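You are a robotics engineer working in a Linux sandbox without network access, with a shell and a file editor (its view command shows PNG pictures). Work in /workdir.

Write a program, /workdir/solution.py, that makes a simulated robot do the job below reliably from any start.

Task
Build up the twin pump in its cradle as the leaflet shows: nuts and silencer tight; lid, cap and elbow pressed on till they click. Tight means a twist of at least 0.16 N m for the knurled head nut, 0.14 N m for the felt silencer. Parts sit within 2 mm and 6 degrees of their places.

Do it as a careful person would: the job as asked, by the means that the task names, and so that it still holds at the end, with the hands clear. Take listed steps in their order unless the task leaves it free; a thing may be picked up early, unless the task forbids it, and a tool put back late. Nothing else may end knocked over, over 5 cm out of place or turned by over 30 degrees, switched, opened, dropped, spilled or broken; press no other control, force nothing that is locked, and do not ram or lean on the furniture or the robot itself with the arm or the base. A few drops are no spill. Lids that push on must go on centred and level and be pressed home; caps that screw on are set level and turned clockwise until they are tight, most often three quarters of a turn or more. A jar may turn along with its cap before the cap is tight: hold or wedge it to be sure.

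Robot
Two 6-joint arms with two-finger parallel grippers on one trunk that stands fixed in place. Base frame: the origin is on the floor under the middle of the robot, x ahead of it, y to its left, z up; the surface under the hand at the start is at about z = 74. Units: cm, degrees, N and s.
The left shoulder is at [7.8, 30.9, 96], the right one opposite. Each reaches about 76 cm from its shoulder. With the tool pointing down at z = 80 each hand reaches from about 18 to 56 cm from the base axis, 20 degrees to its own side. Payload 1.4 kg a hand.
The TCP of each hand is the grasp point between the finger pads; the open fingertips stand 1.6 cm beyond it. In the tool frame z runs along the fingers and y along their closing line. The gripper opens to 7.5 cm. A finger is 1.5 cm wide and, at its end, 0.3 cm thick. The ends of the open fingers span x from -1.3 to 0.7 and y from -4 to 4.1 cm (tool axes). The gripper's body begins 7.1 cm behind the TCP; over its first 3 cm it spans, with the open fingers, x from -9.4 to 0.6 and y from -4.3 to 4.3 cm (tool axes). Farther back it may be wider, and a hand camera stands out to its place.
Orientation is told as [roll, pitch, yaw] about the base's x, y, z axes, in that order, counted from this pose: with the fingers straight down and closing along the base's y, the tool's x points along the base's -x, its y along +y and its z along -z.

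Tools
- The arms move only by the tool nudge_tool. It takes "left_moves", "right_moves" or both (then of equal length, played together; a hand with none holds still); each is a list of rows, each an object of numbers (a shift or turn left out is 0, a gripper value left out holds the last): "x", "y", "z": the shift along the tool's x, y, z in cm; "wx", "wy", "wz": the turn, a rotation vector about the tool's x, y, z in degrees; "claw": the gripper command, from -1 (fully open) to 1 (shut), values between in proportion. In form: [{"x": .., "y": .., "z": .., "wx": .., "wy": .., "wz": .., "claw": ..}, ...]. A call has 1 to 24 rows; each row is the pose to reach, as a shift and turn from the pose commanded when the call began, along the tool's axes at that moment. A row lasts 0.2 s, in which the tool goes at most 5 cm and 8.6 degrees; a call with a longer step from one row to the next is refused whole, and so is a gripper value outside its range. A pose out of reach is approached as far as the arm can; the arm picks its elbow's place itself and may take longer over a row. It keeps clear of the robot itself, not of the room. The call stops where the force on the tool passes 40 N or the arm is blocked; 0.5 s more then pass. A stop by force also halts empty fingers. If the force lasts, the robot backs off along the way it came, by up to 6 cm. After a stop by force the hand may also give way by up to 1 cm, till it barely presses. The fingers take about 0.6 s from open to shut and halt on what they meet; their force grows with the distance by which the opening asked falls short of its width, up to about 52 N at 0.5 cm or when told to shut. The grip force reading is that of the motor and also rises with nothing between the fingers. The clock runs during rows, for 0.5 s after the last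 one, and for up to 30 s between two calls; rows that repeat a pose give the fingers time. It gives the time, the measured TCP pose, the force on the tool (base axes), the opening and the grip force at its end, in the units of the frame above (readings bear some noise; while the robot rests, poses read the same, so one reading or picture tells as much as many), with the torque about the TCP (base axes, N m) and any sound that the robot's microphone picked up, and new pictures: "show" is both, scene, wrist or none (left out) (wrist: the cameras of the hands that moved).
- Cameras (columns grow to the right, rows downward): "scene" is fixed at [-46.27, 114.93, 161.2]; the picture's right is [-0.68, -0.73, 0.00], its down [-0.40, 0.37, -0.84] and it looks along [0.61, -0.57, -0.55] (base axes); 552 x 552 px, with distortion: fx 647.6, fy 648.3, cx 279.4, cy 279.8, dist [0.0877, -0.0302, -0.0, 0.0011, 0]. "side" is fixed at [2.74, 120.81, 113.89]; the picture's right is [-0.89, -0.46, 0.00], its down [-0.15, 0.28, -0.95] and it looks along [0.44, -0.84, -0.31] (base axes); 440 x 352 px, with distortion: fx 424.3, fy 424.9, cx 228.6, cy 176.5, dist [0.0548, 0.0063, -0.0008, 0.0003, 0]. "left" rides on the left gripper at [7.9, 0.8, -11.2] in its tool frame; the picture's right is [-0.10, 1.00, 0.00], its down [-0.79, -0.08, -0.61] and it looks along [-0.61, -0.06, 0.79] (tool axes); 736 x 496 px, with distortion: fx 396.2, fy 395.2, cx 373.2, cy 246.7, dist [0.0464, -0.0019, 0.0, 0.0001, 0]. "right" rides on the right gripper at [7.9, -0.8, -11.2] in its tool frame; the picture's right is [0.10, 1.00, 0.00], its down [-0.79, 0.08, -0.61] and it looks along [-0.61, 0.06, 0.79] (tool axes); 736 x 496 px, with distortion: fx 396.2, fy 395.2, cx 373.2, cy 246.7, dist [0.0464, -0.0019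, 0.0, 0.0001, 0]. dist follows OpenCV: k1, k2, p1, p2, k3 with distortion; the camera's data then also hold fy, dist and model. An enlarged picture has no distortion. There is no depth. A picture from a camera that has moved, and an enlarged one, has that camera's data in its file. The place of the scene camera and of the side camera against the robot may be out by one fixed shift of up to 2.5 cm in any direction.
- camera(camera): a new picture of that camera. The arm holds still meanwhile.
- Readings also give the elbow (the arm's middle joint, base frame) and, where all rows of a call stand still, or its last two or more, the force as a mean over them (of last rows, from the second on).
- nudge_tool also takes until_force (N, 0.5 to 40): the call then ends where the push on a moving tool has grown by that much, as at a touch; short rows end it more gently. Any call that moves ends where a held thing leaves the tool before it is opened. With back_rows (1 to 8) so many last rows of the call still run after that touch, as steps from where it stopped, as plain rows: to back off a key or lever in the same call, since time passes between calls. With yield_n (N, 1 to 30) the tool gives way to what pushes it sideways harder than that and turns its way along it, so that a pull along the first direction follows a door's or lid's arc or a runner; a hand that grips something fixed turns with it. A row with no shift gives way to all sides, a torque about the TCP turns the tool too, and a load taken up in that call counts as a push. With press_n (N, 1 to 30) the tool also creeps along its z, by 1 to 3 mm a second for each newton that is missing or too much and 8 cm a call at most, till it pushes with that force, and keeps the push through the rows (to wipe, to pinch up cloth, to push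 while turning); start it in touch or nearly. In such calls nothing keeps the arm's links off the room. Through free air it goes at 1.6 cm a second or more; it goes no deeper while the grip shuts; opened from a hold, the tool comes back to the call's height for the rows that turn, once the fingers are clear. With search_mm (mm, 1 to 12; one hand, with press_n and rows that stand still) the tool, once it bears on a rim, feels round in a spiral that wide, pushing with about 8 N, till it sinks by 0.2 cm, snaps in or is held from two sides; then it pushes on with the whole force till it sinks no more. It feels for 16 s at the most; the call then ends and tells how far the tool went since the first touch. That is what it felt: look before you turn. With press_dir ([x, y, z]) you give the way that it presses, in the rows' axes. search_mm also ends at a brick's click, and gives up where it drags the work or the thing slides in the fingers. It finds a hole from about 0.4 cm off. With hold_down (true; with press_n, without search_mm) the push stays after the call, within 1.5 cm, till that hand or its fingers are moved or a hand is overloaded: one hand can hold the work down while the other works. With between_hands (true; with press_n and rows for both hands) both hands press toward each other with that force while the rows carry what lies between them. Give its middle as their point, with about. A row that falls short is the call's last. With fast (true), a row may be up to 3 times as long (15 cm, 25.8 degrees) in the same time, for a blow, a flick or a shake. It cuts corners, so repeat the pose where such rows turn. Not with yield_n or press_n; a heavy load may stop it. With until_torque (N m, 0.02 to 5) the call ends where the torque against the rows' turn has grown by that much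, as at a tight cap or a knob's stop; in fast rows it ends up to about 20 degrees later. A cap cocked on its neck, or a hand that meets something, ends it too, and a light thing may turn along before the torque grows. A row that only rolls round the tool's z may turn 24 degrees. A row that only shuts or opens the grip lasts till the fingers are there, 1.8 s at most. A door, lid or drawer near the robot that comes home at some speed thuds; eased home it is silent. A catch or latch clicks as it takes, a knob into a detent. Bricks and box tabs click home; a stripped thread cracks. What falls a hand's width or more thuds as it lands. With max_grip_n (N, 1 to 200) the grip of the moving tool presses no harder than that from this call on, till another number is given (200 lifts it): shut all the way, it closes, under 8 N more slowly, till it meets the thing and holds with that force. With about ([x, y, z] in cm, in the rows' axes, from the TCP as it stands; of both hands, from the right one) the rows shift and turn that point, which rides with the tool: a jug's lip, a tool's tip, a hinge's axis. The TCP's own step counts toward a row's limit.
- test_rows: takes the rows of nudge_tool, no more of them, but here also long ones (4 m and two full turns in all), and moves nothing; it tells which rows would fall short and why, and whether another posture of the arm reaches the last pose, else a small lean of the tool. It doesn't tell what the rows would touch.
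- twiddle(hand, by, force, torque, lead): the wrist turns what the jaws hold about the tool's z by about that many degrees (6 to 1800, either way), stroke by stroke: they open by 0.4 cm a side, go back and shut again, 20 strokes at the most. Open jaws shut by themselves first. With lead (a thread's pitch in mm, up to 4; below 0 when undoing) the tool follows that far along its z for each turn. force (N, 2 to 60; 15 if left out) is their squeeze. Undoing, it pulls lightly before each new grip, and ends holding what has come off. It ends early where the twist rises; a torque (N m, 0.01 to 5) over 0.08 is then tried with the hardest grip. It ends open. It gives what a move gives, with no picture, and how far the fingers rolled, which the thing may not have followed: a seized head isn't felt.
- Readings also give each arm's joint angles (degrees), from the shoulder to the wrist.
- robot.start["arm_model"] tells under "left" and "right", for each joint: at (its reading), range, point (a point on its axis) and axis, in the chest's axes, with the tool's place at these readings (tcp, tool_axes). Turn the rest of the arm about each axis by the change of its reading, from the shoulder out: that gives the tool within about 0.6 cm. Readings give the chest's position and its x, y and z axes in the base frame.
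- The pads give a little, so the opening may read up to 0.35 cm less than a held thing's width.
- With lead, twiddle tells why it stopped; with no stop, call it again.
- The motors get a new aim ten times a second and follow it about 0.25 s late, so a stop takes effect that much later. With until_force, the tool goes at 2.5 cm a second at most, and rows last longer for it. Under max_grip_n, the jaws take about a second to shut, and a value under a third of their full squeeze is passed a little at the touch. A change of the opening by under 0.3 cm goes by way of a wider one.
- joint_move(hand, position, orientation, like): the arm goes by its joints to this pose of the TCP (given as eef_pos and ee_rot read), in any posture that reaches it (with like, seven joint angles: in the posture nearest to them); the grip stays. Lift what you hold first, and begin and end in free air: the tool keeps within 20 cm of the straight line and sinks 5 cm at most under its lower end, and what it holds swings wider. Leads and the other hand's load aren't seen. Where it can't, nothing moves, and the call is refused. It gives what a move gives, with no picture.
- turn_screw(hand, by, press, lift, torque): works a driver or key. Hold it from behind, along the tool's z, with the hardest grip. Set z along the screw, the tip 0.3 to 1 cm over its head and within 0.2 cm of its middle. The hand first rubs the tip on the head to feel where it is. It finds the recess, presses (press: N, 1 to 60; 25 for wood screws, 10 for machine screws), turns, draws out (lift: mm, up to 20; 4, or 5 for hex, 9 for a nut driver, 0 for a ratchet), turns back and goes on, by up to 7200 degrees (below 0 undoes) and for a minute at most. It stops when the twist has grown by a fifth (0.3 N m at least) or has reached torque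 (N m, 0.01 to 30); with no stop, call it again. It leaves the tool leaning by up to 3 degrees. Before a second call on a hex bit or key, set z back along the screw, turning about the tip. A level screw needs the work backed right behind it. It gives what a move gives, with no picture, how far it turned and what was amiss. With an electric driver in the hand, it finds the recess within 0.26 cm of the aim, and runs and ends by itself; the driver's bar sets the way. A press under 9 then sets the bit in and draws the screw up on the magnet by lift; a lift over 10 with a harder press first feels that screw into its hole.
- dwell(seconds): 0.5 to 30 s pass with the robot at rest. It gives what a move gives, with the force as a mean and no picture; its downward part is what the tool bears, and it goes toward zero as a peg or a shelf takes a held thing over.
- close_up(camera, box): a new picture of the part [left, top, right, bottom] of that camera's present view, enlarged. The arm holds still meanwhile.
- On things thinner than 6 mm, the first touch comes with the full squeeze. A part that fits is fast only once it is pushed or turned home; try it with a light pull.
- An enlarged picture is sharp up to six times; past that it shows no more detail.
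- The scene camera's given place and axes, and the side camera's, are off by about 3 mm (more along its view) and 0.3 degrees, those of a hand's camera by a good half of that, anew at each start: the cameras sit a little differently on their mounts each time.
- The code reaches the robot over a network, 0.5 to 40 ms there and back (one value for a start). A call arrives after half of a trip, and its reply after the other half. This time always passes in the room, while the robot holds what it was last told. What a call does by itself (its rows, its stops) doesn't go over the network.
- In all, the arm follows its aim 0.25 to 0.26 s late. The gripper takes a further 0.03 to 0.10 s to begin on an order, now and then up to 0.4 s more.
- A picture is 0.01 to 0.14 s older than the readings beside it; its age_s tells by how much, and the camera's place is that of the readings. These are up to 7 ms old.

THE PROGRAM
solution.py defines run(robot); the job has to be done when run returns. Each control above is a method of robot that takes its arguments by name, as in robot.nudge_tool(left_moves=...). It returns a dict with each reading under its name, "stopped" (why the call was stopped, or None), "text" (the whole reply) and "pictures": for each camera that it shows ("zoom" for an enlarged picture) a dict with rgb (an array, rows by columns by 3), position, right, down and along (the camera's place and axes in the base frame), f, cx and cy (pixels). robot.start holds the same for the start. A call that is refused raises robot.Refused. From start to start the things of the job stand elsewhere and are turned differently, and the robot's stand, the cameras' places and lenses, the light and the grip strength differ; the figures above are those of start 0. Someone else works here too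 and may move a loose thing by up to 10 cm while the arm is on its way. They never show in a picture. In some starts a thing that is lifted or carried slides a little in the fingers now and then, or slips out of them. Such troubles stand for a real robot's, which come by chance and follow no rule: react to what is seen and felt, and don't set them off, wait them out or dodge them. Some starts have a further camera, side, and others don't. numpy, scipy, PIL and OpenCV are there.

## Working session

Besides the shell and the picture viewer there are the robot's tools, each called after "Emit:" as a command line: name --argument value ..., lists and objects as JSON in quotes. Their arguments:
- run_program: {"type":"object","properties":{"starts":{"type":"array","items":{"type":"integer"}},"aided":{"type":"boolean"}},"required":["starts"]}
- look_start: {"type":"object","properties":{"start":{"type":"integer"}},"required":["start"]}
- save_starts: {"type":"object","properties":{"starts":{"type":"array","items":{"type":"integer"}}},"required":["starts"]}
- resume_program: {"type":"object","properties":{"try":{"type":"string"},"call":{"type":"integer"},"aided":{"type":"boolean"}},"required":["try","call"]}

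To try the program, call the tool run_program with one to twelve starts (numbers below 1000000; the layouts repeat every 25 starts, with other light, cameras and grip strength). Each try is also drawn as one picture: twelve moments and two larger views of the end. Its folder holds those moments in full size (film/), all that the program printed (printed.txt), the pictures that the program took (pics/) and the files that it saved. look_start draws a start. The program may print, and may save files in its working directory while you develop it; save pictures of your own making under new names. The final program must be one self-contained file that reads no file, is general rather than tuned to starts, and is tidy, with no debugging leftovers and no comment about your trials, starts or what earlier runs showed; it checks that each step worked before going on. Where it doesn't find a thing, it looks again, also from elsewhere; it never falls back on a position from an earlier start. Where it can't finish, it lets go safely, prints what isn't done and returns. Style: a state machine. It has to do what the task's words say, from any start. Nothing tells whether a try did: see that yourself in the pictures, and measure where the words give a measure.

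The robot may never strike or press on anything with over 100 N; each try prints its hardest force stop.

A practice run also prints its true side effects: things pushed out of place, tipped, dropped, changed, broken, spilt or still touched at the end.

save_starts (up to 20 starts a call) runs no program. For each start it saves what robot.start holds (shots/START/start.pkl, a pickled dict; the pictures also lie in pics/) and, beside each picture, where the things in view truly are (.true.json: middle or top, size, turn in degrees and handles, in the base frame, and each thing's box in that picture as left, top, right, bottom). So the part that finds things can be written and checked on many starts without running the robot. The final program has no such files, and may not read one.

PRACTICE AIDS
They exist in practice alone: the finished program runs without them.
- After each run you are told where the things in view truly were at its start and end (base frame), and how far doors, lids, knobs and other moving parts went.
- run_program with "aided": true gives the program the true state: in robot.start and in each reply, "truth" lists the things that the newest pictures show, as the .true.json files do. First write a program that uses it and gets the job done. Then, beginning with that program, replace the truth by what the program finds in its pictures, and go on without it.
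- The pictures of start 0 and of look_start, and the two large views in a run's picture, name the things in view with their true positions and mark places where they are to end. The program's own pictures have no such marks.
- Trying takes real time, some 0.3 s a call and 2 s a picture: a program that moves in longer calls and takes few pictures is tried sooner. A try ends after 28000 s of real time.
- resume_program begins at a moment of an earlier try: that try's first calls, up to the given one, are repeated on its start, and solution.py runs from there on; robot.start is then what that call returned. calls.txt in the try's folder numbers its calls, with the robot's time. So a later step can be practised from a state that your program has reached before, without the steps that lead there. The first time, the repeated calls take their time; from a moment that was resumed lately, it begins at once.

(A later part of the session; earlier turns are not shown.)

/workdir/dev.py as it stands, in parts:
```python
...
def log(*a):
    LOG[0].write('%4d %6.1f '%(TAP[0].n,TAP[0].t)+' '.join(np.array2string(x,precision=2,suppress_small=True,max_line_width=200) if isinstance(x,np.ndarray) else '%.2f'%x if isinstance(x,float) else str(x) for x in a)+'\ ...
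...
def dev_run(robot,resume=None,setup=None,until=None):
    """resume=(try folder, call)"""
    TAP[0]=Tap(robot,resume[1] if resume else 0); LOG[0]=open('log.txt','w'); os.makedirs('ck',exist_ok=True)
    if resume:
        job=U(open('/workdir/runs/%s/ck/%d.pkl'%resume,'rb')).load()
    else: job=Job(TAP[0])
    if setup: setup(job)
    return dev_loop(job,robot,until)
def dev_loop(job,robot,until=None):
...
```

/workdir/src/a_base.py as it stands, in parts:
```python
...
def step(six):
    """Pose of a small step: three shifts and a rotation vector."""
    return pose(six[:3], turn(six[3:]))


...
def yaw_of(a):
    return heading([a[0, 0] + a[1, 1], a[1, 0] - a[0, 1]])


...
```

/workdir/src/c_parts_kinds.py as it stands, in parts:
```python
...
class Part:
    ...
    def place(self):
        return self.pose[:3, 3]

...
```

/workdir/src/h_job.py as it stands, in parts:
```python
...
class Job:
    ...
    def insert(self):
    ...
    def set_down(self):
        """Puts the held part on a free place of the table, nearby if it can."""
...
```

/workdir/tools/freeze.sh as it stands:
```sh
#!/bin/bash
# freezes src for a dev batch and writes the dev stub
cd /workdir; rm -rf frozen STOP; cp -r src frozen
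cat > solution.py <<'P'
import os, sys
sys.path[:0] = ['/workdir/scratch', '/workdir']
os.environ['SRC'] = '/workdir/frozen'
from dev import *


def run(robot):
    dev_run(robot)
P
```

Emit:
run_program --starts '[167,152,158,160,165,170,171,173,150,153,159,164]' --aided true

```text
start 167: the program ran to its end; ended at 2012 s after 1479 calls; force stops 0; side effects: none; picture: runs/031_start167/film.png
truly, at the start (base frame, cm): twin cylinder sleeve middle [25.5, -8.5, 75.6], turned -124.0 degrees; pegged valve plate middle [43.2, -8.8, 74.8], turned -43.0 degrees; reed valve middle [52.5, 2.6, 74.4], turned 48.0 degrees; head gasket middle [40.5, 13.0, 75.8], turned -90.0 degrees; black intake head middle [50.4, 24.3, 75.1], turned 64.0 degrees; twin cylinder sleeve middle [50.3, -45.7, 75.6], turned 86.0 degrees; pegged valve plate middle [59.4, -55.3, 74.8], turned -140.0 degrees; reed valve middle [43.1, -51.6, 74.4], turned 120.0 degrees; head gasket middle [57.0, -71.0, 75.8], turned -90.0 degrees; silver outlet head middle [24.2, -63.4, 75.1], turned 162.0 degrees; copper link pipe middle [29.0, -29.0, 76.4], turned -90.0 degrees; twin pump capacitor middle [58.3, -23.7, 77.6], turned 39.0 degrees; knurled head nut middle [61.3, 17.2, 74.7], turned -61.0 degrees; knurled head nut middle [32.8, -11.1, 74.7], turned 137.0 degrees; knurled head nut middle [48.1, -57.7, 74.7], turned 170.0 degrees; knurled head nut middle [53.8, -82.9, 74.7], turned 149.0 degrees
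truly, at the end (base frame, cm): twin cylinder sleeve middle [42.9, -23.0, 86.6], turned 175.0 degrees; pegged valve plate middle [43.0, -22.9, 89.0], turned -90.0 degrees; reed valve middle [42.9, -34.9, 89.6], turned -91.0 degrees; head gasket middle [43.0, -23.0, 89.3], turned -90.0 degrees; black intake head middle [43.0, -22.9, 90.6], turned -90.0 degrees; twin cylinder sleeve middle [42.9, -35.0, 86.6], turned 98.0 degrees; pegged valve plate middle [42.9, -35.0, 89.0], turned -91.0 degrees; reed valve middle [43.0, -23.0, 89.6], turned 90.0 degrees; head gasket middle [42.9, -34.9, 89.3], turned -90.0 degrees; silver outlet head middle [42.9, -34.9, 90.6], turned -90.0 degrees; copper link pipe middle [43.0, -29.0, 92.9], turned 90.0 degrees; twin pump capacitor middle [48.9, -29.0, 85.7], turned 21.0 degrees; knurled head nut middle [46.3, -35.0, 92.4], turned -132.0 degrees; knurled head nut middle [46.3, -23.0, 92.4], turned 113.0 degrees; knurled head nut middle [39.5, -23.0, 92.4], turned -11.0 degrees; knurled head nut middle [39.5, -35.0, 92.4], turned -76.0 degrees
take: the silver head is not in the fingers
The pump is built up.
fitted 20 pump [ 42.2  -29.26  74.27]

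start 152: the program ran to its end; ended at 2049 s after 1479 calls; force stops 0; side effects: none; picture: runs/031_start152/film.png
truly, at the start (base frame, cm): twin cylinder sleeve middle [60.2, 43.5, 75.6], turned 71.0 degrees; pegged valve plate middle [61.8, 26.3, 74.8], turned 43.0 degrees; reed valve middle [24.1, 63.9, 74.4], turned 94.0 degrees; head gasket middle [40.5, 63.0, 75.8], turned -90.0 degrees; black intake head middle [49.4, 49.6, 75.1], turned 129.0 degrees; twin cylinder sleeve middle [60.7, 11.4, 75.6], turned -19.0 degrees; pegged valve plate middle [41.0, 2.5, 74.8], turned -96.0 degrees; reed valve middle [26.6, 7.2, 74.4], turned 57.0 degrees; head gasket middle [57.0, -21.0, 75.8], turned -90.0 degrees; silver outlet head middle [26.8, -19.9, 75.1], turned 62.0 degrees; copper link pipe middle [29.0, 21.0, 76.4], turned -90.0 degrees; twin pump capacitor middle [63.1, 62.2, 77.6], turned 97.0 degrees; knurled head nut middle [31.8, 34.2, 74.7], turned 147.0 degrees; knurled head nut middle [54.1, 60.6, 74.7], turned 68.0 degrees; knurled head nut middle [57.6, 0.5, 74.7], turned -123.0 degrees; knurled head nut middle [47.7, -6.4, 74.7], turned 75.0 degrees
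truly, at the end (base frame, cm): twin cylinder sleeve middle [42.9, 27.0, 86.6], turned 56.0 degrees; pegged valve plate middle [42.9, 15.0, 89.0], turned 90.0 degrees; reed valve middle [42.9, 15.0, 89.6], turned 90.0 degrees; head gasket middle [43.0, 27.1, 89.3], turned -91.0 degrees; black intake head middle [43.0, 27.1, 90.6], turned -91.0 degrees; twin cylinder sleeve middle [42.9, 15.1, 86.6], turned 55.0 degrees; pegged valve plate middle [43.0, 27.1, 89.0], turned -90.0 degrees; reed valve middle [43.0, 27.1, 89.6], turned 90.0 degrees; head gasket middle [43.0, 15.0, 89.3], turned -90.0 degrees; silver outlet head middle [43.0, 15.1, 90.6], turned -90.0 degrees; copper link pipe middle [43.0, 21.1, 92.9], turned -90.0 degrees; twin pump capacitor middle [48.9, 21.0, 85.7], turned 52.0 degrees; knurled head nut middle [46.4, 27.0, 92.4], turned 91.0 degrees; knurled head nut middle [39.5, 15.0, 92.4], turned 84.0 degrees; knurled head nut middle [46.3, 15.0, 92.4], turned -160.0 degrees; knurled head nut middle [39.6, 27.0, 92.4], turned -180.0 degrees
The pump is built up.
fitted 20 pump [43.42 20.93 74.27]

start 158: the program ran to its end; ended at 884 s after 347 calls; force stops 0; side effects: none; picture: runs/031_start158/film.png
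truly, at the start (base frame, cm): twin cylinder sleeve middle [52.2, -7.8, 75.6], turned -137.0 degrees; pegged valve plate middle [40.6, -8.2, 74.8], turned 153.0 degrees; reed valve middle [31.0, -0.1, 74.4], turned -32.0 degrees; head gasket middle [40.5, 13.0, 75.8], turned -90.0 degrees; black intake head middle [73.3, -8.4, 75.1], turned 26.0 degrees; twin cylinder sleeve middle [22.3, -70.5, 75.6], turned -163.0 degrees; pegged valve plate middle [37.4, -49.1, 74.8], turned -20.0 degrees; reed valve middle [45.7, -54.0, 74.4], turned 73.0 degrees; head gasket middle [57.0, -71.0, 75.8], turned -90.0 degrees; silver outlet head middle [56.4, -49.8, 75.1], turned 28.0 degrees; copper link pipe middle [29.0, -29.0, 76.4], turned -90.0 degrees; twin pump capacitor middle [64.4, -9.5, 77.6], turned 99.0 degrees; knurled head nut middle [54.8, 6.9, 74.7], turned 78.0 degrees; knurled head nut middle [61.0, 21.4, 74.7], turned 151.0 degrees; knurled head nut middle [44.4, -77.8, 74.7], turned 63.0 degrees; knurled head nut middle [27.4, -47.0, 74.7], turned 9.0 degrees
truly, at the end (base frame, cm): twin cylinder sleeve middle [52.2, -7.8, 75.6], turned -137.0 degrees; pegged valve plate middle [40.6, -8.2, 74.8], turned 153.0 degrees; reed valve middle [31.0, -0.1, 74.4], turned -32.0 degrees; head gasket middle [40.5, 13.0, 75.8], turned -90.0 degrees; black intake head middle [73.3, -8.4, 75.1], turned 26.0 degrees; twin cylinder sleeve middle [22.3, -70.5, 75.6], turned -163.0 degrees; pegged valve plate middle [37.4, -49.1, 74.8], turned -20.0 degrees; reed valve middle [45.7, -54.0, 74.4], turned 73.0 degrees; head gasket middle [57.0, -71.0, 75.8], turned -90.0 degrees; silver outlet head middle [56.4, -49.8, 75.1], turned 28.0 degrees; copper link pipe middle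 [29.0, -29.0, 76.4], turned -90.0 degrees; twin pump capacitor middle [49.0, -29.0, 85.7], turned 85.0 degrees; knurled head nut middle [54.8, 6.9, 74.7], turned 78.0 degrees; knurled head nut middle [44.4, -77.8, 74.7], turned 63.0 degrees; knurled head nut middle [27.4, -47.0, 74.7], turned 9.0 degrees; felt silencer middle [22.3, -19.7, 76.8], turned 4.0 degrees
take: the lid is no longer there
choose: no lid can be found and taken
choose: no lid can be found and taken
choose: no lid can be found and taken
Not done: lid, cap, sleeve, sleeve, valve plate, valve plate, reed valve, reed valve, gasket, gasket, black head, silver head, nut, nut, nut, nut, elbow, silencer, pipe
fitted 1 pump [ 43.71 -28.68  74.28]

start 160: the program ran to its end; ended at 814 s after 554 calls; force stops 0; side effects: none; picture: runs/031_start160/film.png
truly, at the start (base frame, cm): twin cylinder sleeve middle [56.8, 59.5, 75.6], turned -133.0 degrees; pegged valve plate middle [56.3, 27.7, 74.8], turned 133.0 degrees; reed valve middle [29.6, 44.8, 74.4], turned 56.0 degrees; head gasket middle [35.5, 68.0, 75.8], turned -90.0 degrees; black intake head middle [50.7, 74.6, 75.1], turned 179.0 degrees; twin cylinder sleeve middle [52.0, 14.6, 75.6], turned 4.0 degrees; pegged valve plate middle [37.1, 1.8, 74.8], turned -48.0 degrees; reed valve middle [19.2, 5.4, 74.4], turned -163.0 degrees; head gasket middle [52.0, -16.0, 75.8], turned -90.0 degrees; silver outlet head middle [41.2, -26.7, 75.1], turned -150.0 degrees; copper link pipe middle [24.0, 26.0, 76.4], turned -90.0 degrees; twin pump capacitor middle [59.4, 51.6, 77.6], turned -144.0 degrees; knurled head nut middle [59.1, 37.1, 74.7], turned -160.0 degrees; knurled head nut middle [47.2, 60.4, 74.7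], turned 117.0 degrees; knurled head nut middle [31.0, -14.1, 74.7], turned 140.0 degrees; knurled head nut middle [53.4, -24.6, 74.7], turned 127.0 degrees
truly, at the end (base frame, cm): twin cylinder sleeve middle [38.0, 20.0, 86.6], turned -148.0 degrees; pegged valve plate middle [38.0, 20.0, 89.0], turned 90.0 degrees; reed valve middle [37.9, 32.1, 89.6], turned -90.0 degrees; head gasket middle [35.5, 68.0, 75.8], turned -90.0 degrees; black intake head middle [50.7, 74.6, 75.1], turned 179.0 degrees; twin cylinder sleeve middle [38.0, 32.0, 86.6], turned -26.0 degrees; pegged valve plate middle [38.0, 32.1, 89.0], turned -90.0 degrees; reed valve middle [18.6, 7.2, 74.4], turned -162.0 degrees; head gasket middle [52.0, -16.0, 75.8], turned -90.0 degrees; silver outlet head middle [41.2, -26.7, 75.1], turned -150.0 degrees; copper link pipe middle [24.0, 26.0, 76.4], turned -90.0 degrees; twin pump capacitor middle [44.0, 26.0, 85.7], turned -173.0 degrees; knurled head nut middle [59.1, 37.1, 74.7], turned -160.0 degrees; knurled head nut middle [47.2, 60.4, 74.7], turned 117.0 degrees; knurled head nut middle [31.0, -14.1, 74.7], turned 140.0 degrees; knurled head nut middle [53.4, -24.6, 74.7], turned 127.0 degrees
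take: the fingers missed the reed valve
choose: no reed valve can be found and taken
choose: no reed valve can be found and taken
choose: no reed valve can be found and taken
Not done: reed valve, gasket, gasket, black head, silver head, nut, nut, nut, nut, elbow, silencer, pipe
fitted 8 pump [37.47 26.03 74.32]

start 165: the program ran to its end; ended at 2130 s after 1541 calls; force stops 0; side effects: none; picture: runs/031_start165/film.png
truly, at the start (base frame, cm): twin cylinder sleeve middle [59.3, 38.9, 75.6], turned -158.0 degrees; pegged valve plate middle [56.6, 25.7, 74.8], turned -173.0 degrees; reed valve middle [50.1, 5.4, 74.4], turned -166.0 degrees; head gasket middle [40.5, 63.0, 75.8], turned -90.0 degrees; black intake head middle [69.6, 53.3, 75.1], turned 2.0 degrees; twin cylinder sleeve middle [62.0, 6.4, 75.6], turned -79.0 degrees; pegged valve plate middle [29.0, 3.6, 74.8], turned -12.0 degrees; reed valve middle [27.5, -23.2, 74.4], turned -60.0 degrees; head gasket middle [57.0, -21.0, 75.8], turned -90.0 degrees; silver outlet head middle [53.8, -7.2, 75.1], turned 164.0 degrees; copper link pipe middle [29.0, 21.0, 76.4], turned -90.0 degrees; twin pump capacitor middle [64.7, 29.5, 77.6], turned -66.0 degrees; knurled head nut middle [42.5, 38.6, 74.7], turned -84.0 degrees; knurled head nut middle [33.0, 35.1, 74.7], turned 90.0 degrees; knurled head nut middle [36.7, -3.2, 74.7], turned 0.0 degrees; knurled head nut middle [44.8, -15.0, 74.7], turned -166.0 degrees
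truly, at the end (base frame, cm): twin cylinder sleeve middle [42.9, 27.0, 86.6], turned -157.0 degrees; pegged valve plate middle [42.9, 15.0, 89.0], turned 90.0 degrees; reed valve middle [42.9, 27.0, 89.6], turned 90.0 degrees; head gasket middle [43.1, 27.0, 89.3], turned -91.0 degrees; black intake head middle [43.0, 27.1, 90.6], turned -90.0 degrees; twin cylinder sleeve middle [42.9, 15.0, 86.6], turned -34.0 degrees; pegged valve plate middle [43.0, 27.0, 89.0], turned 90.0 degrees; reed valve middle [42.8, 14.9, 89.6], turned 89.0 degrees; head gasket middle [42.9, 15.0, 89.3], turned -91.0 degrees; silver outlet head middle [42.9, 15.1, 90.6], turned -90.0 degrees; copper link pipe middle [29.0, 21.0, 76.4], turned -90.0 degrees; twin pump capacitor middle [49.0, 21.0, 85.7], turned -82.0 degrees; knurled head nut middle [46.4, 27.0, 92.4], turned -118.0 degrees; knurled head nut middle [46.3, 15.0, 92.4], turned -4.0 degrees; knurled head nut middle [39.6, 27.0, 92.4], turned 90.0 degrees; knurled head nut middle [39.5, 15.0, 92.4], turned -46.0 degrees
choose: no gasket can be found and taken
choose: no elbow can be found and taken
choose: no elbow can be found and taken
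choose: no elbow can be found and taken
Not done: elbow, silencer, pipe
fitted 17 pump [42.65 21.31 74.3 ]

start 170: the program ran to its end; ended at 2515 s after 1857 calls; force stops 0; side effects: none; picture: runs/031_start170/film.png
truly, at the start (base frame, cm): twin cylinder sleeve middle [59.1, 20.3, 75.6], turned -38.0 degrees; pegged valve plate middle [54.3, 39.4, 74.8], turned -5.0 degrees; reed valve middle [61.3, 46.6, 74.4], turned 47.0 degrees; head gasket middle [40.5, 63.0, 75.8], turned -90.0 degrees; black intake head middle [71.0, 26.7, 75.1], turned 88.0 degrees; twin cylinder sleeve middle [58.3, -2.8, 75.6], turned 75.0 degrees; pegged valve plate middle [42.7, -0.4, 74.8], turned 29.0 degrees; reed valve middle [40.4, 39.1, 74.4], turned -100.0 degrees; head gasket middle [56.6, -21.0, 75.8], turned -92.0 degrees; silver outlet head middle [37.7, -22.3, 75.1], turned 79.0 degrees; copper link pipe middle [29.0, 21.0, 76.4], turned -90.0 degrees; twin pump capacitor middle [22.5, 29.8, 77.6], turned 51.0 degrees; knurled head nut middle [60.7, 52.5, 74.7], turned -133.0 degrees; knurled head nut middle [38.5, 72.6, 74.7], turned -117.0 degrees; knurled head nut middle [54.7, 13.9, 74.7], turned 10.0 degrees; knurled head nut middle [51.3, 0.0, 74.7], turned 157.0 degrees
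truly, at the end (base frame, cm): twin cylinder sleeve middle [42.9, 27.0, 86.6], turned 7.0 degrees; pegged valve plate middle [42.9, 15.0, 89.0], turned -90.0 degrees; reed valve middle [42.8, 14.9, 89.6], turned -90.0 degrees; head gasket middle [43.0, 27.0, 89.3], turned -91.0 degrees; black intake head middle [43.0, 27.1, 90.6], turned -91.0 degrees; twin cylinder sleeve middle [42.9, 15.0, 86.6], turned 150.0 degrees; pegged valve plate middle [43.0, 27.1, 89.0], turned 89.0 degrees; reed valve middle [43.0, 27.1, 89.6], turned -91.0 degrees; head gasket middle [42.9, 15.1, 89.3], turned 90.0 degrees; silver outlet head middle [42.9, 15.1, 90.6], turned -90.0 degrees; copper link pipe middle [43.0, 21.1, 92.9], turned -91.0 degrees; twin pump capacitor middle [48.9, 21.0, 85.7], turned 127.0 degrees; knurled head nut middle [39.5, 15.0, 92.4], turned -103.0 degrees; knurled head nut middle [46.3, 15.0, 92.4], turned 134.0 degrees; knurled head nut middle [46.4, 27.0, 92.4], turned 49.0 degrees; knurled head nut middle [39.6, 27.0, 92.4], turned -98.0 degrees
take: the valve plate is no longer there
take: the elbow is no longer there
stage: the elbow can't be set down here
stage: the elbow can't be set down here
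insert: the elbow doesn't go on
insert: the elbow doesn't go on
The pump is built up.
fitted 20 pump [42.52 21.11 74.26]

start 171: the program ran to its end; ended at 2201 s after 1625 calls; force stops 0; side effects: none; picture: runs/031_start171/film.png
truly, at the start (base frame, cm): twin cylinder sleeve middle [62.1, 31.1, 75.6], turned -87.0 degrees; pegged valve plate middle [42.7, 40.2, 74.8], turned -165.0 degrees; reed valve middle [33.2, 46.5, 74.4], turned -80.0 degrees; head gasket middle [40.5, 63.0, 75.8], turned -90.0 degrees; black intake head middle [67.5, 57.0, 75.1], turned -121.0 degrees; twin cylinder sleeve middle [62.3, 18.1, 75.6], turned -12.0 degrees; pegged valve plate middle [45.1, 4.0, 74.8], turned -64.0 degrees; reed valve middle [24.6, -13.1, 74.4], turned 156.0 degrees; head gasket middle [57.0, -21.0, 75.8], turned -90.0 degrees; silver outlet head middle [38.2, -12.0, 75.1], turned 27.0 degrees; copper link pipe middle [29.0, 21.0, 76.4], turned -90.0 degrees; twin pump capacitor middle [41.1, 51.1, 77.6], turned 35.0 degrees; knurled head nut middle [22.6, 41.3, 74.7], turned 31.0 degrees; knurled head nut middle [59.1, 66.6, 74.7], turned -44.0 degrees; knurled head nut middle [63.5, -10.5, 74.7], turned 162.0 degrees; knurled head nut middle [55.9, 3.6, 74.7], turned -99.0 degrees
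truly, at the end (base frame, cm): twin cylinder sleeve middle [43.0, 27.1, 86.6], turned -88.0 degrees; pegged valve plate middle [43.1, 27.1, 89.0], turned -90.0 degrees; reed valve middle [43.0, 27.0, 89.6], turned -90.0 degrees; head gasket middle [43.1, 27.1, 89.3], turned -91.0 degrees; black intake head middle [43.1, 27.1, 90.6], turned -91.0 degrees; twin cylinder sleeve middle [42.9, 15.1, 86.6], turned 17.0 degrees; pegged valve plate middle [42.9, 15.0, 89.0], turned 90.0 degrees; head gasket middle [42.9, 15.1, 89.3], turned -90.0 degrees; silver outlet head middle [43.0, 15.1, 90.6], turned -91.0 degrees; copper link pipe middle [43.0, 21.2, 92.9], turned -90.0 degrees; twin pump capacitor middle [48.9, 21.0, 85.7], turned -11.0 degrees; knurled head nut middle [46.4, 27.0, 92.4], turned 79.0 degrees; knurled head nut middle [46.4, 15.0, 92.4], turned -114.0 degrees; knurled head nut middle [39.6, 15.1, 92.4], turned -49.0 degrees; knurled head nut middle [39.6, 27.1, 92.4], turned -9.0 degrees; felt silencer middle [43.1, 28.3, 93.8], turned -32.0 degrees
screw: the nut doesn't show on its thread
The pump is built up.
fitted 20 pump [42.74 21.13 74.25]

start 173: the program ran to its end; ended at 2681 s after 1786 calls; force stops 0; side effects: none; picture: runs/031_start173/film.png
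truly, at the start (base frame, cm): twin cylinder sleeve middle [52.2, 41.9, 75.6], turned -32.0 degrees; pegged valve plate middle [33.3, 39.5, 74.8], turned 24.0 degrees; reed valve middle [53.5, 34.6, 74.4], turned 0.0 degrees; head gasket middle [40.5, 63.0, 75.8], turned -90.0 degrees; black intake head middle [65.4, 65.9, 75.1], turned 74.0 degrees; twin cylinder sleeve middle [62.0, 38.1, 75.6], turned -122.0 degrees; pegged valve plate middle [47.6, -31.8, 74.8], turned -31.0 degrees; reed valve middle [59.6, 23.8, 74.4], turned -61.0 degrees; head gasket middle [57.0, -21.0, 75.8], turned -90.0 degrees; silver outlet head middle [50.6, 1.6, 75.1], turned -158.0 degrees; copper link pipe middle [29.0, 21.0, 76.4], turned -90.0 degrees; twin pump capacitor middle [39.0, 71.3, 77.6], turned -65.0 degrees; knurled head nut middle [64.4, 55.8, 74.7], turned 40.0 degrees; knurled head nut middle [58.2, 56.4, 74.7], turned -118.0 degrees; knurled head nut middle [45.5, -18.7, 74.7], turned -74.0 degrees; knurled head nut middle [24.1, -4.3, 74.7], turned 58.0 degrees
truly, at the end (base frame, cm): twin cylinder sleeve middle [42.9, 27.0, 86.6], turned -31.0 degrees; pegged valve plate middle [43.0, 27.1, 89.0], turned -91.0 degrees; reed valve middle [43.0, 27.0, 89.6], turned -91.0 degrees; head gasket middle [43.0, 27.0, 89.3], turned -91.0 degrees; black intake head middle [43.0, 27.1, 90.6], turned -90.0 degrees; twin cylinder sleeve middle [42.9, 15.0, 86.6], turned -136.0 degrees; pegged valve plate middle [42.9, 15.1, 89.0], turned -90.0 degrees; reed valve middle [43.0, 15.0, 89.6], turned -91.0 degrees; head gasket middle [42.9, 15.1, 89.3], turned -90.0 degrees; silver outlet head middle [43.0, 15.1, 90.6], turned -90.0 degrees; copper link pipe middle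 [29.0, 21.0, 76.4], turned -90.0 degrees; twin pump capacitor middle [48.9, 21.0, 85.7], turned -140.0 degrees; knurled head nut middle [46.3, 15.0, 92.4], turned -22.0 degrees; knurled head nut middle [39.6, 27.0, 92.4], turned -71.0 degrees; knurled head nut middle [39.5, 15.0, 92.4], turned 45.0 degrees; knurled head nut middle [46.4, 27.0, 92.4], turned 118.0 degrees
take: the elbow is no longer there
take: the elbow is no longer there
take: the elbow is no longer there
take: the elbow is no longer there
take: the elbow is no longer there
take: the elbow is no longer there
take: the elbow is no longer there
take: the elbow is no longer there
take: the elbow is no longer there
Not done: elbow, silencer, pipe
fitted 17 pump [41.99 21.58 74.28]

start 150: the program ran to its end; ended at 2160 s after 1607 calls; force stops 0; side effects: none; picture: runs/031_start150/film.png
truly, at the start (base frame, cm): twin cylinder sleeve middle [56.2, 54.7, 75.6], turned 103.0 degrees; pegged valve plate middle [58.3, 40.6, 74.8], turned 69.0 degrees; reed valve middle [26.2, 67.3, 74.4], turned 17.0 degrees; head gasket middle [35.5, 68.0, 75.8], turned -90.0 degrees; black intake head middle [33.5, 46.3, 75.1], turned -164.0 degrees; twin cylinder sleeve middle [25.5, -6.5, 75.6], turned -122.0 degrees; pegged valve plate middle [45.1, -6.6, 74.8], turned -75.0 degrees; reed valve middle [31.5, 8.5, 74.4], turned -76.0 degrees; head gasket middle [52.0, -16.0, 75.8], turned -90.0 degrees; silver outlet head middle [31.9, -27.3, 75.1], turned 65.0 degrees; copper link pipe middle [24.0, 26.0, 76.4], turned -90.0 degrees; twin pump capacitor middle [61.6, 28.7, 77.6], turned -36.0 degrees; knurled head nut middle [57.2, 48.7, 74.7], turned 30.0 degrees; knurled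 head nut middle [59.3, 75.6, 74.7], turned -131.0 degrees; knurled head nut middle [50.9, 13.6, 74.7], turned 96.0 degrees; knurled head nut middle [36.6, -16.9, 74.7], turned 35.0 degrees
truly, at the end (base frame, cm): twin cylinder sleeve middle [37.9, 20.1, 86.6], turned 88.0 degrees; pegged valve plate middle [38.0, 32.1, 89.1], turned 90.0 degrees; reed valve middle [38.1, 32.0, 89.6], turned -90.0 degrees; head gasket middle [38.0, 32.1, 89.3], turned -90.0 degrees; black intake head middle [38.1, 32.0, 90.6], turned -90.0 degrees; twin cylinder sleeve middle [38.0, 32.1, 86.6], turned -47.0 degrees; pegged valve plate middle [37.9, 20.1, 89.0], turned -91.0 degrees; reed valve middle [38.0, 20.0, 89.6], turned 89.0 degrees; head gasket middle [38.0, 20.1, 89.3], turned -91.0 degrees; silver outlet head middle [38.0, 20.1, 90.6], turned -91.0 degrees; copper link pipe middle [38.1, 26.1, 92.9], turned 90.0 degrees; twin pump capacitor middle [44.0, 26.0, 85.7], turned 8.0 degrees; knurled head nut middle [34.7, 32.1, 92.4], turned 170.0 degrees; knurled head nut middle [34.6, 20.1, 92.4], turned -98.0 degrees; knurled head nut middle [41.5, 32.0, 92.4], turned -34.0 degrees; knurled head nut middle [41.4, 20.0, 92.4], turned 59.0 degrees
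fitted 17 pump [39.18 25.83 74.3 ]
The pump is built up.
fitted 20 pump [39.2  25.84 74.24]

start 153: the program ran to its end; ended at 2142 s after 1564 calls; force stops 0; side effects: tw elbow is still touched; picture: runs/031_start153/film.png
truly, at the start (base frame, cm): twin cylinder sleeve middle [23.7, 45.1, 75.6], turned 41.0 degrees; pegged valve plate middle [65.3, 19.3, 74.8], turned 98.0 degrees; reed valve middle [31.2, 39.3, 74.4], turned 47.0 degrees; head gasket middle [40.5, 63.0, 75.8], turned -90.0 degrees; black intake head middle [73.4, 57.4, 75.1], turned -47.0 degrees; twin cylinder sleeve middle [56.2, 27.8, 75.6], turned -170.0 degrees; pegged valve plate middle [35.4, -1.4, 74.8], turned 111.0 degrees; reed valve middle [32.8, 9.2, 74.4], turned 90.0 degrees; head gasket middle [57.0, -21.0, 75.8], turned -90.0 degrees; silver outlet head middle [33.9, -29.9, 75.1], turned -137.0 degrees; copper link pipe middle [29.0, 21.0, 76.4], turned -90.0 degrees; twin pump capacitor middle [65.4, 48.3, 77.6], turned -7.0 degrees; knurled head nut middle [37.5, 41.0, 74.7], turned 122.0 degrees; knurled head nut middle [52.9, 60.8, 74.7], turned -148.0 degrees; knurled head nut middle [46.5, 1.4, 74.7], turned 110.0 degrees; knurled head nut middle [55.1, -11.1, 74.7], turned 161.0 degrees
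truly, at the end (base frame, cm): twin cylinder sleeve middle [43.0, 27.0, 86.6], turned 56.0 degrees; pegged valve plate middle [43.0, 15.0, 89.0], turned 90.0 degrees; reed valve middle [43.0, 27.0, 89.6], turned 89.0 degrees; head gasket middle [43.0, 27.1, 89.3], turned -90.0 degrees; black intake head middle [43.1, 27.1, 90.6], turned -90.0 degrees; twin cylinder sleeve middle [43.0, 15.0, 86.6], turned -125.0 degrees; pegged valve plate middle [43.1, 27.0, 89.0], turned 89.0 degrees; reed valve middle [43.0, 15.0, 89.6], turned -90.0 degrees; head gasket middle [43.0, 15.0, 89.3], turned -91.0 degrees; silver outlet head middle [43.0, 15.1, 90.6], turned -90.0 degrees; copper link pipe middle [29.0, 21.0, 76.4], turned -90.0 degrees; twin pump capacitor middle [49.0, 21.0, 85.7], turned -38.0 degrees; knurled head nut middle [39.6, 27.0, 92.4], turned 167.0 degrees; knurled head nut middle [46.4, 15.0, 92.4], turned 135.0 degrees; felt silencer middle [45.6, 39.7, 76.8], turned -115.0 degrees; outlet elbow middle [28.3, 57.2, 83.3], turned -28.0 degrees
take: the elbow doesn't show in the fingers
stage: the elbow doesn't show in the fingers
set_down: the elbow doesn't show in the fingers
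set_down: the elbow doesn't show in the fingers
set_down: the elbow doesn't show in the fingers
set_down: the elbow doesn't show in the fingers
set_down: the elbow doesn't show in the fingers
set_down: the elbow doesn't show in the fingers
set_down: the elbow doesn't show in the fingers
Not done: elbow, silencer, pipe
the left hand stays where it is: the elbow doesn't show in the fingers
fitted 17 pump [43.55 20.76 74.27]

start 159: the program ran to its end; ended at 2280 s after 1657 calls; force stops 0; side effects: none; picture: runs/031_start159/film.png
truly, at the start (base frame, cm): twin cylinder sleeve middle [56.5, 38.0, 75.6], turned 141.0 degrees; pegged valve plate middle [68.2, 32.0, 74.8], turned -21.0 degrees; reed valve middle [33.1, 14.3, 74.4], turned 110.0 degrees; head gasket middle [40.5, 63.0, 75.8], turned -90.0 degrees; black intake head middle [58.4, 60.1, 75.1], turned 30.0 degrees; twin cylinder sleeve middle [52.8, -5.6, 75.6], turned -167.0 degrees; pegged valve plate middle [57.5, 4.8, 74.8], turned 159.0 degrees; reed valve middle [36.4, -28.8, 74.4], turned 132.0 degrees; head gasket middle [57.0, -21.0, 75.8], turned -90.0 degrees; silver outlet head middle [37.2, 0.2, 75.1], turned 167.0 degrees; copper link pipe middle [29.0, 21.0, 76.4], turned -90.0 degrees; twin pump capacitor middle [58.9, 69.3, 77.6], turned -18.0 degrees; knurled head nut middle [25.7, 46.7, 74.7], turned -179.0 degrees; knurled head nut middle [47.5, 75.8, 74.7], turned 155.0 degrees; knurled head nut middle [38.7, -11.2, 74.7], turned 141.0 degrees; knurled head nut middle [24.6, -27.0, 74.7], turned 82.0 degrees
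truly, at the end (base frame, cm): twin cylinder sleeve middle [42.9, 27.0, 86.6], turned -113.0 degrees; pegged valve plate middle [42.9, 15.1, 89.0], turned -90.0 degrees; reed valve middle [42.9, 15.0, 89.6], turned -90.0 degrees; head gasket middle [43.0, 27.0, 89.3], turned -91.0 degrees; black intake head middle [43.0, 27.1, 90.6], turned -91.0 degrees; twin cylinder sleeve middle [43.0, 15.0, 86.6], turned -77.0 degrees; pegged valve plate middle [43.0, 27.1, 89.0], turned 90.0 degrees; reed valve middle [43.0, 27.0, 89.6], turned -91.0 degrees; head gasket middle [42.9, 15.1, 89.3], turned 90.0 degrees; silver outlet head middle [43.0, 15.1, 90.6], turned -90.0 degrees; copper link pipe middle [43.0, 21.1, 92.9], turned -90.0 degrees; twin pump capacitor middle [49.0, 21.0, 85.7], turned -78.0 degrees; knurled head nut middle [46.4, 27.0, 92.4], turned 103.0 degrees; knurled head nut middle [39.5, 15.0, 92.4], turned 170.0 degrees; knurled head nut middle [39.6, 27.0, 92.4], turned 141.0 degrees; knurled head nut middle [46.3, 15.0, 92.4], turned 115.0 degrees
fitted 17 pump [42.61 21.01 74.29]
The pump is built up.
fitted 20 pump [42.63 21.01 74.25]

start 164: the program ran to its end; ended at 2160 s after 1522 calls; force stops 0; side effects: none; picture: runs/031_start164/film.png
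truly, at the start (base frame, cm): twin cylinder sleeve middle [20.4, 58.8, 75.6], turned 68.0 degrees; pegged valve plate middle [55.6, 44.2, 74.8], turned -109.0 degrees; reed valve middle [52.6, 22.2, 74.4], turned 143.0 degrees; head gasket middle [35.5, 68.0, 75.8], turned -90.0 degrees; black intake head middle [71.6, 48.2, 75.1], turned 11.0 degrees; twin cylinder sleeve middle [59.9, 19.9, 75.6], turned 16.0 degrees; pegged valve plate middle [41.3, 6.2, 74.8], turned -67.0 degrees; reed valve middle [31.2, 5.9, 74.4], turned -8.0 degrees; head gasket middle [52.2, -16.0, 75.8], turned -93.0 degrees; silver outlet head middle [33.7, -11.3, 75.1], turned -91.0 degrees; copper link pipe middle [24.0, 26.0, 76.4], turned -90.0 degrees; twin pump capacitor middle [40.4, 49.1, 77.6], turned 155.0 degrees; knurled head nut middle [44.8, 79.1, 74.7], turned 104.0 degrees; knurled head nut middle [39.8, 58.8, 74.7], turned 29.0 degrees; knurled head nut middle [19.3, 4.5, 74.7], turned -152.0 degrees; knurled head nut middle [19.6, -6.8, 74.7], turned -73.0 degrees
truly, at the end (base frame, cm): twin cylinder sleeve middle [37.9, 32.0, 86.6], turned 22.0 degrees; pegged valve plate middle [37.9, 20.1, 89.0], turned -90.0 degrees; reed valve middle [37.9, 20.1, 89.6], turned 90.0 degrees; head gasket middle [38.0, 32.0, 89.3], turned -90.0 degrees; black intake head middle [38.0, 32.1, 90.6], turned -90.0 degrees; twin cylinder sleeve middle [38.0, 20.1, 86.6], turned 1.0 degrees; pegged valve plate middle [38.0, 32.1, 89.0], turned -90.0 degrees; reed valve middle [38.0, 32.1, 89.6], turned 89.0 degrees; head gasket middle [37.9, 20.1, 89.3], turned -90.0 degrees; silver outlet head middle [38.0, 20.1, 90.6], turned -91.0 degrees; copper link pipe middle [38.0, 26.2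, 92.9], turned -90.0 degrees; twin pump capacitor middle [43.9, 26.0, 85.7], turned 111.0 degrees; knurled head nut middle [34.6, 32.1, 92.4], turned 151.0 degrees; knurled head nut middle [41.4, 32.0, 92.4], turned -52.0 degrees; knurled head nut middle [34.5, 20.1, 92.4], turned -1.0 degrees; knurled head nut middle [41.3, 20.0, 92.4], turned -38.0 degrees
fitted 18 pump [37.61 26.24 74.33]
The pump is built up.
fitted 20 pump [37.6  26.23 74.27]
```

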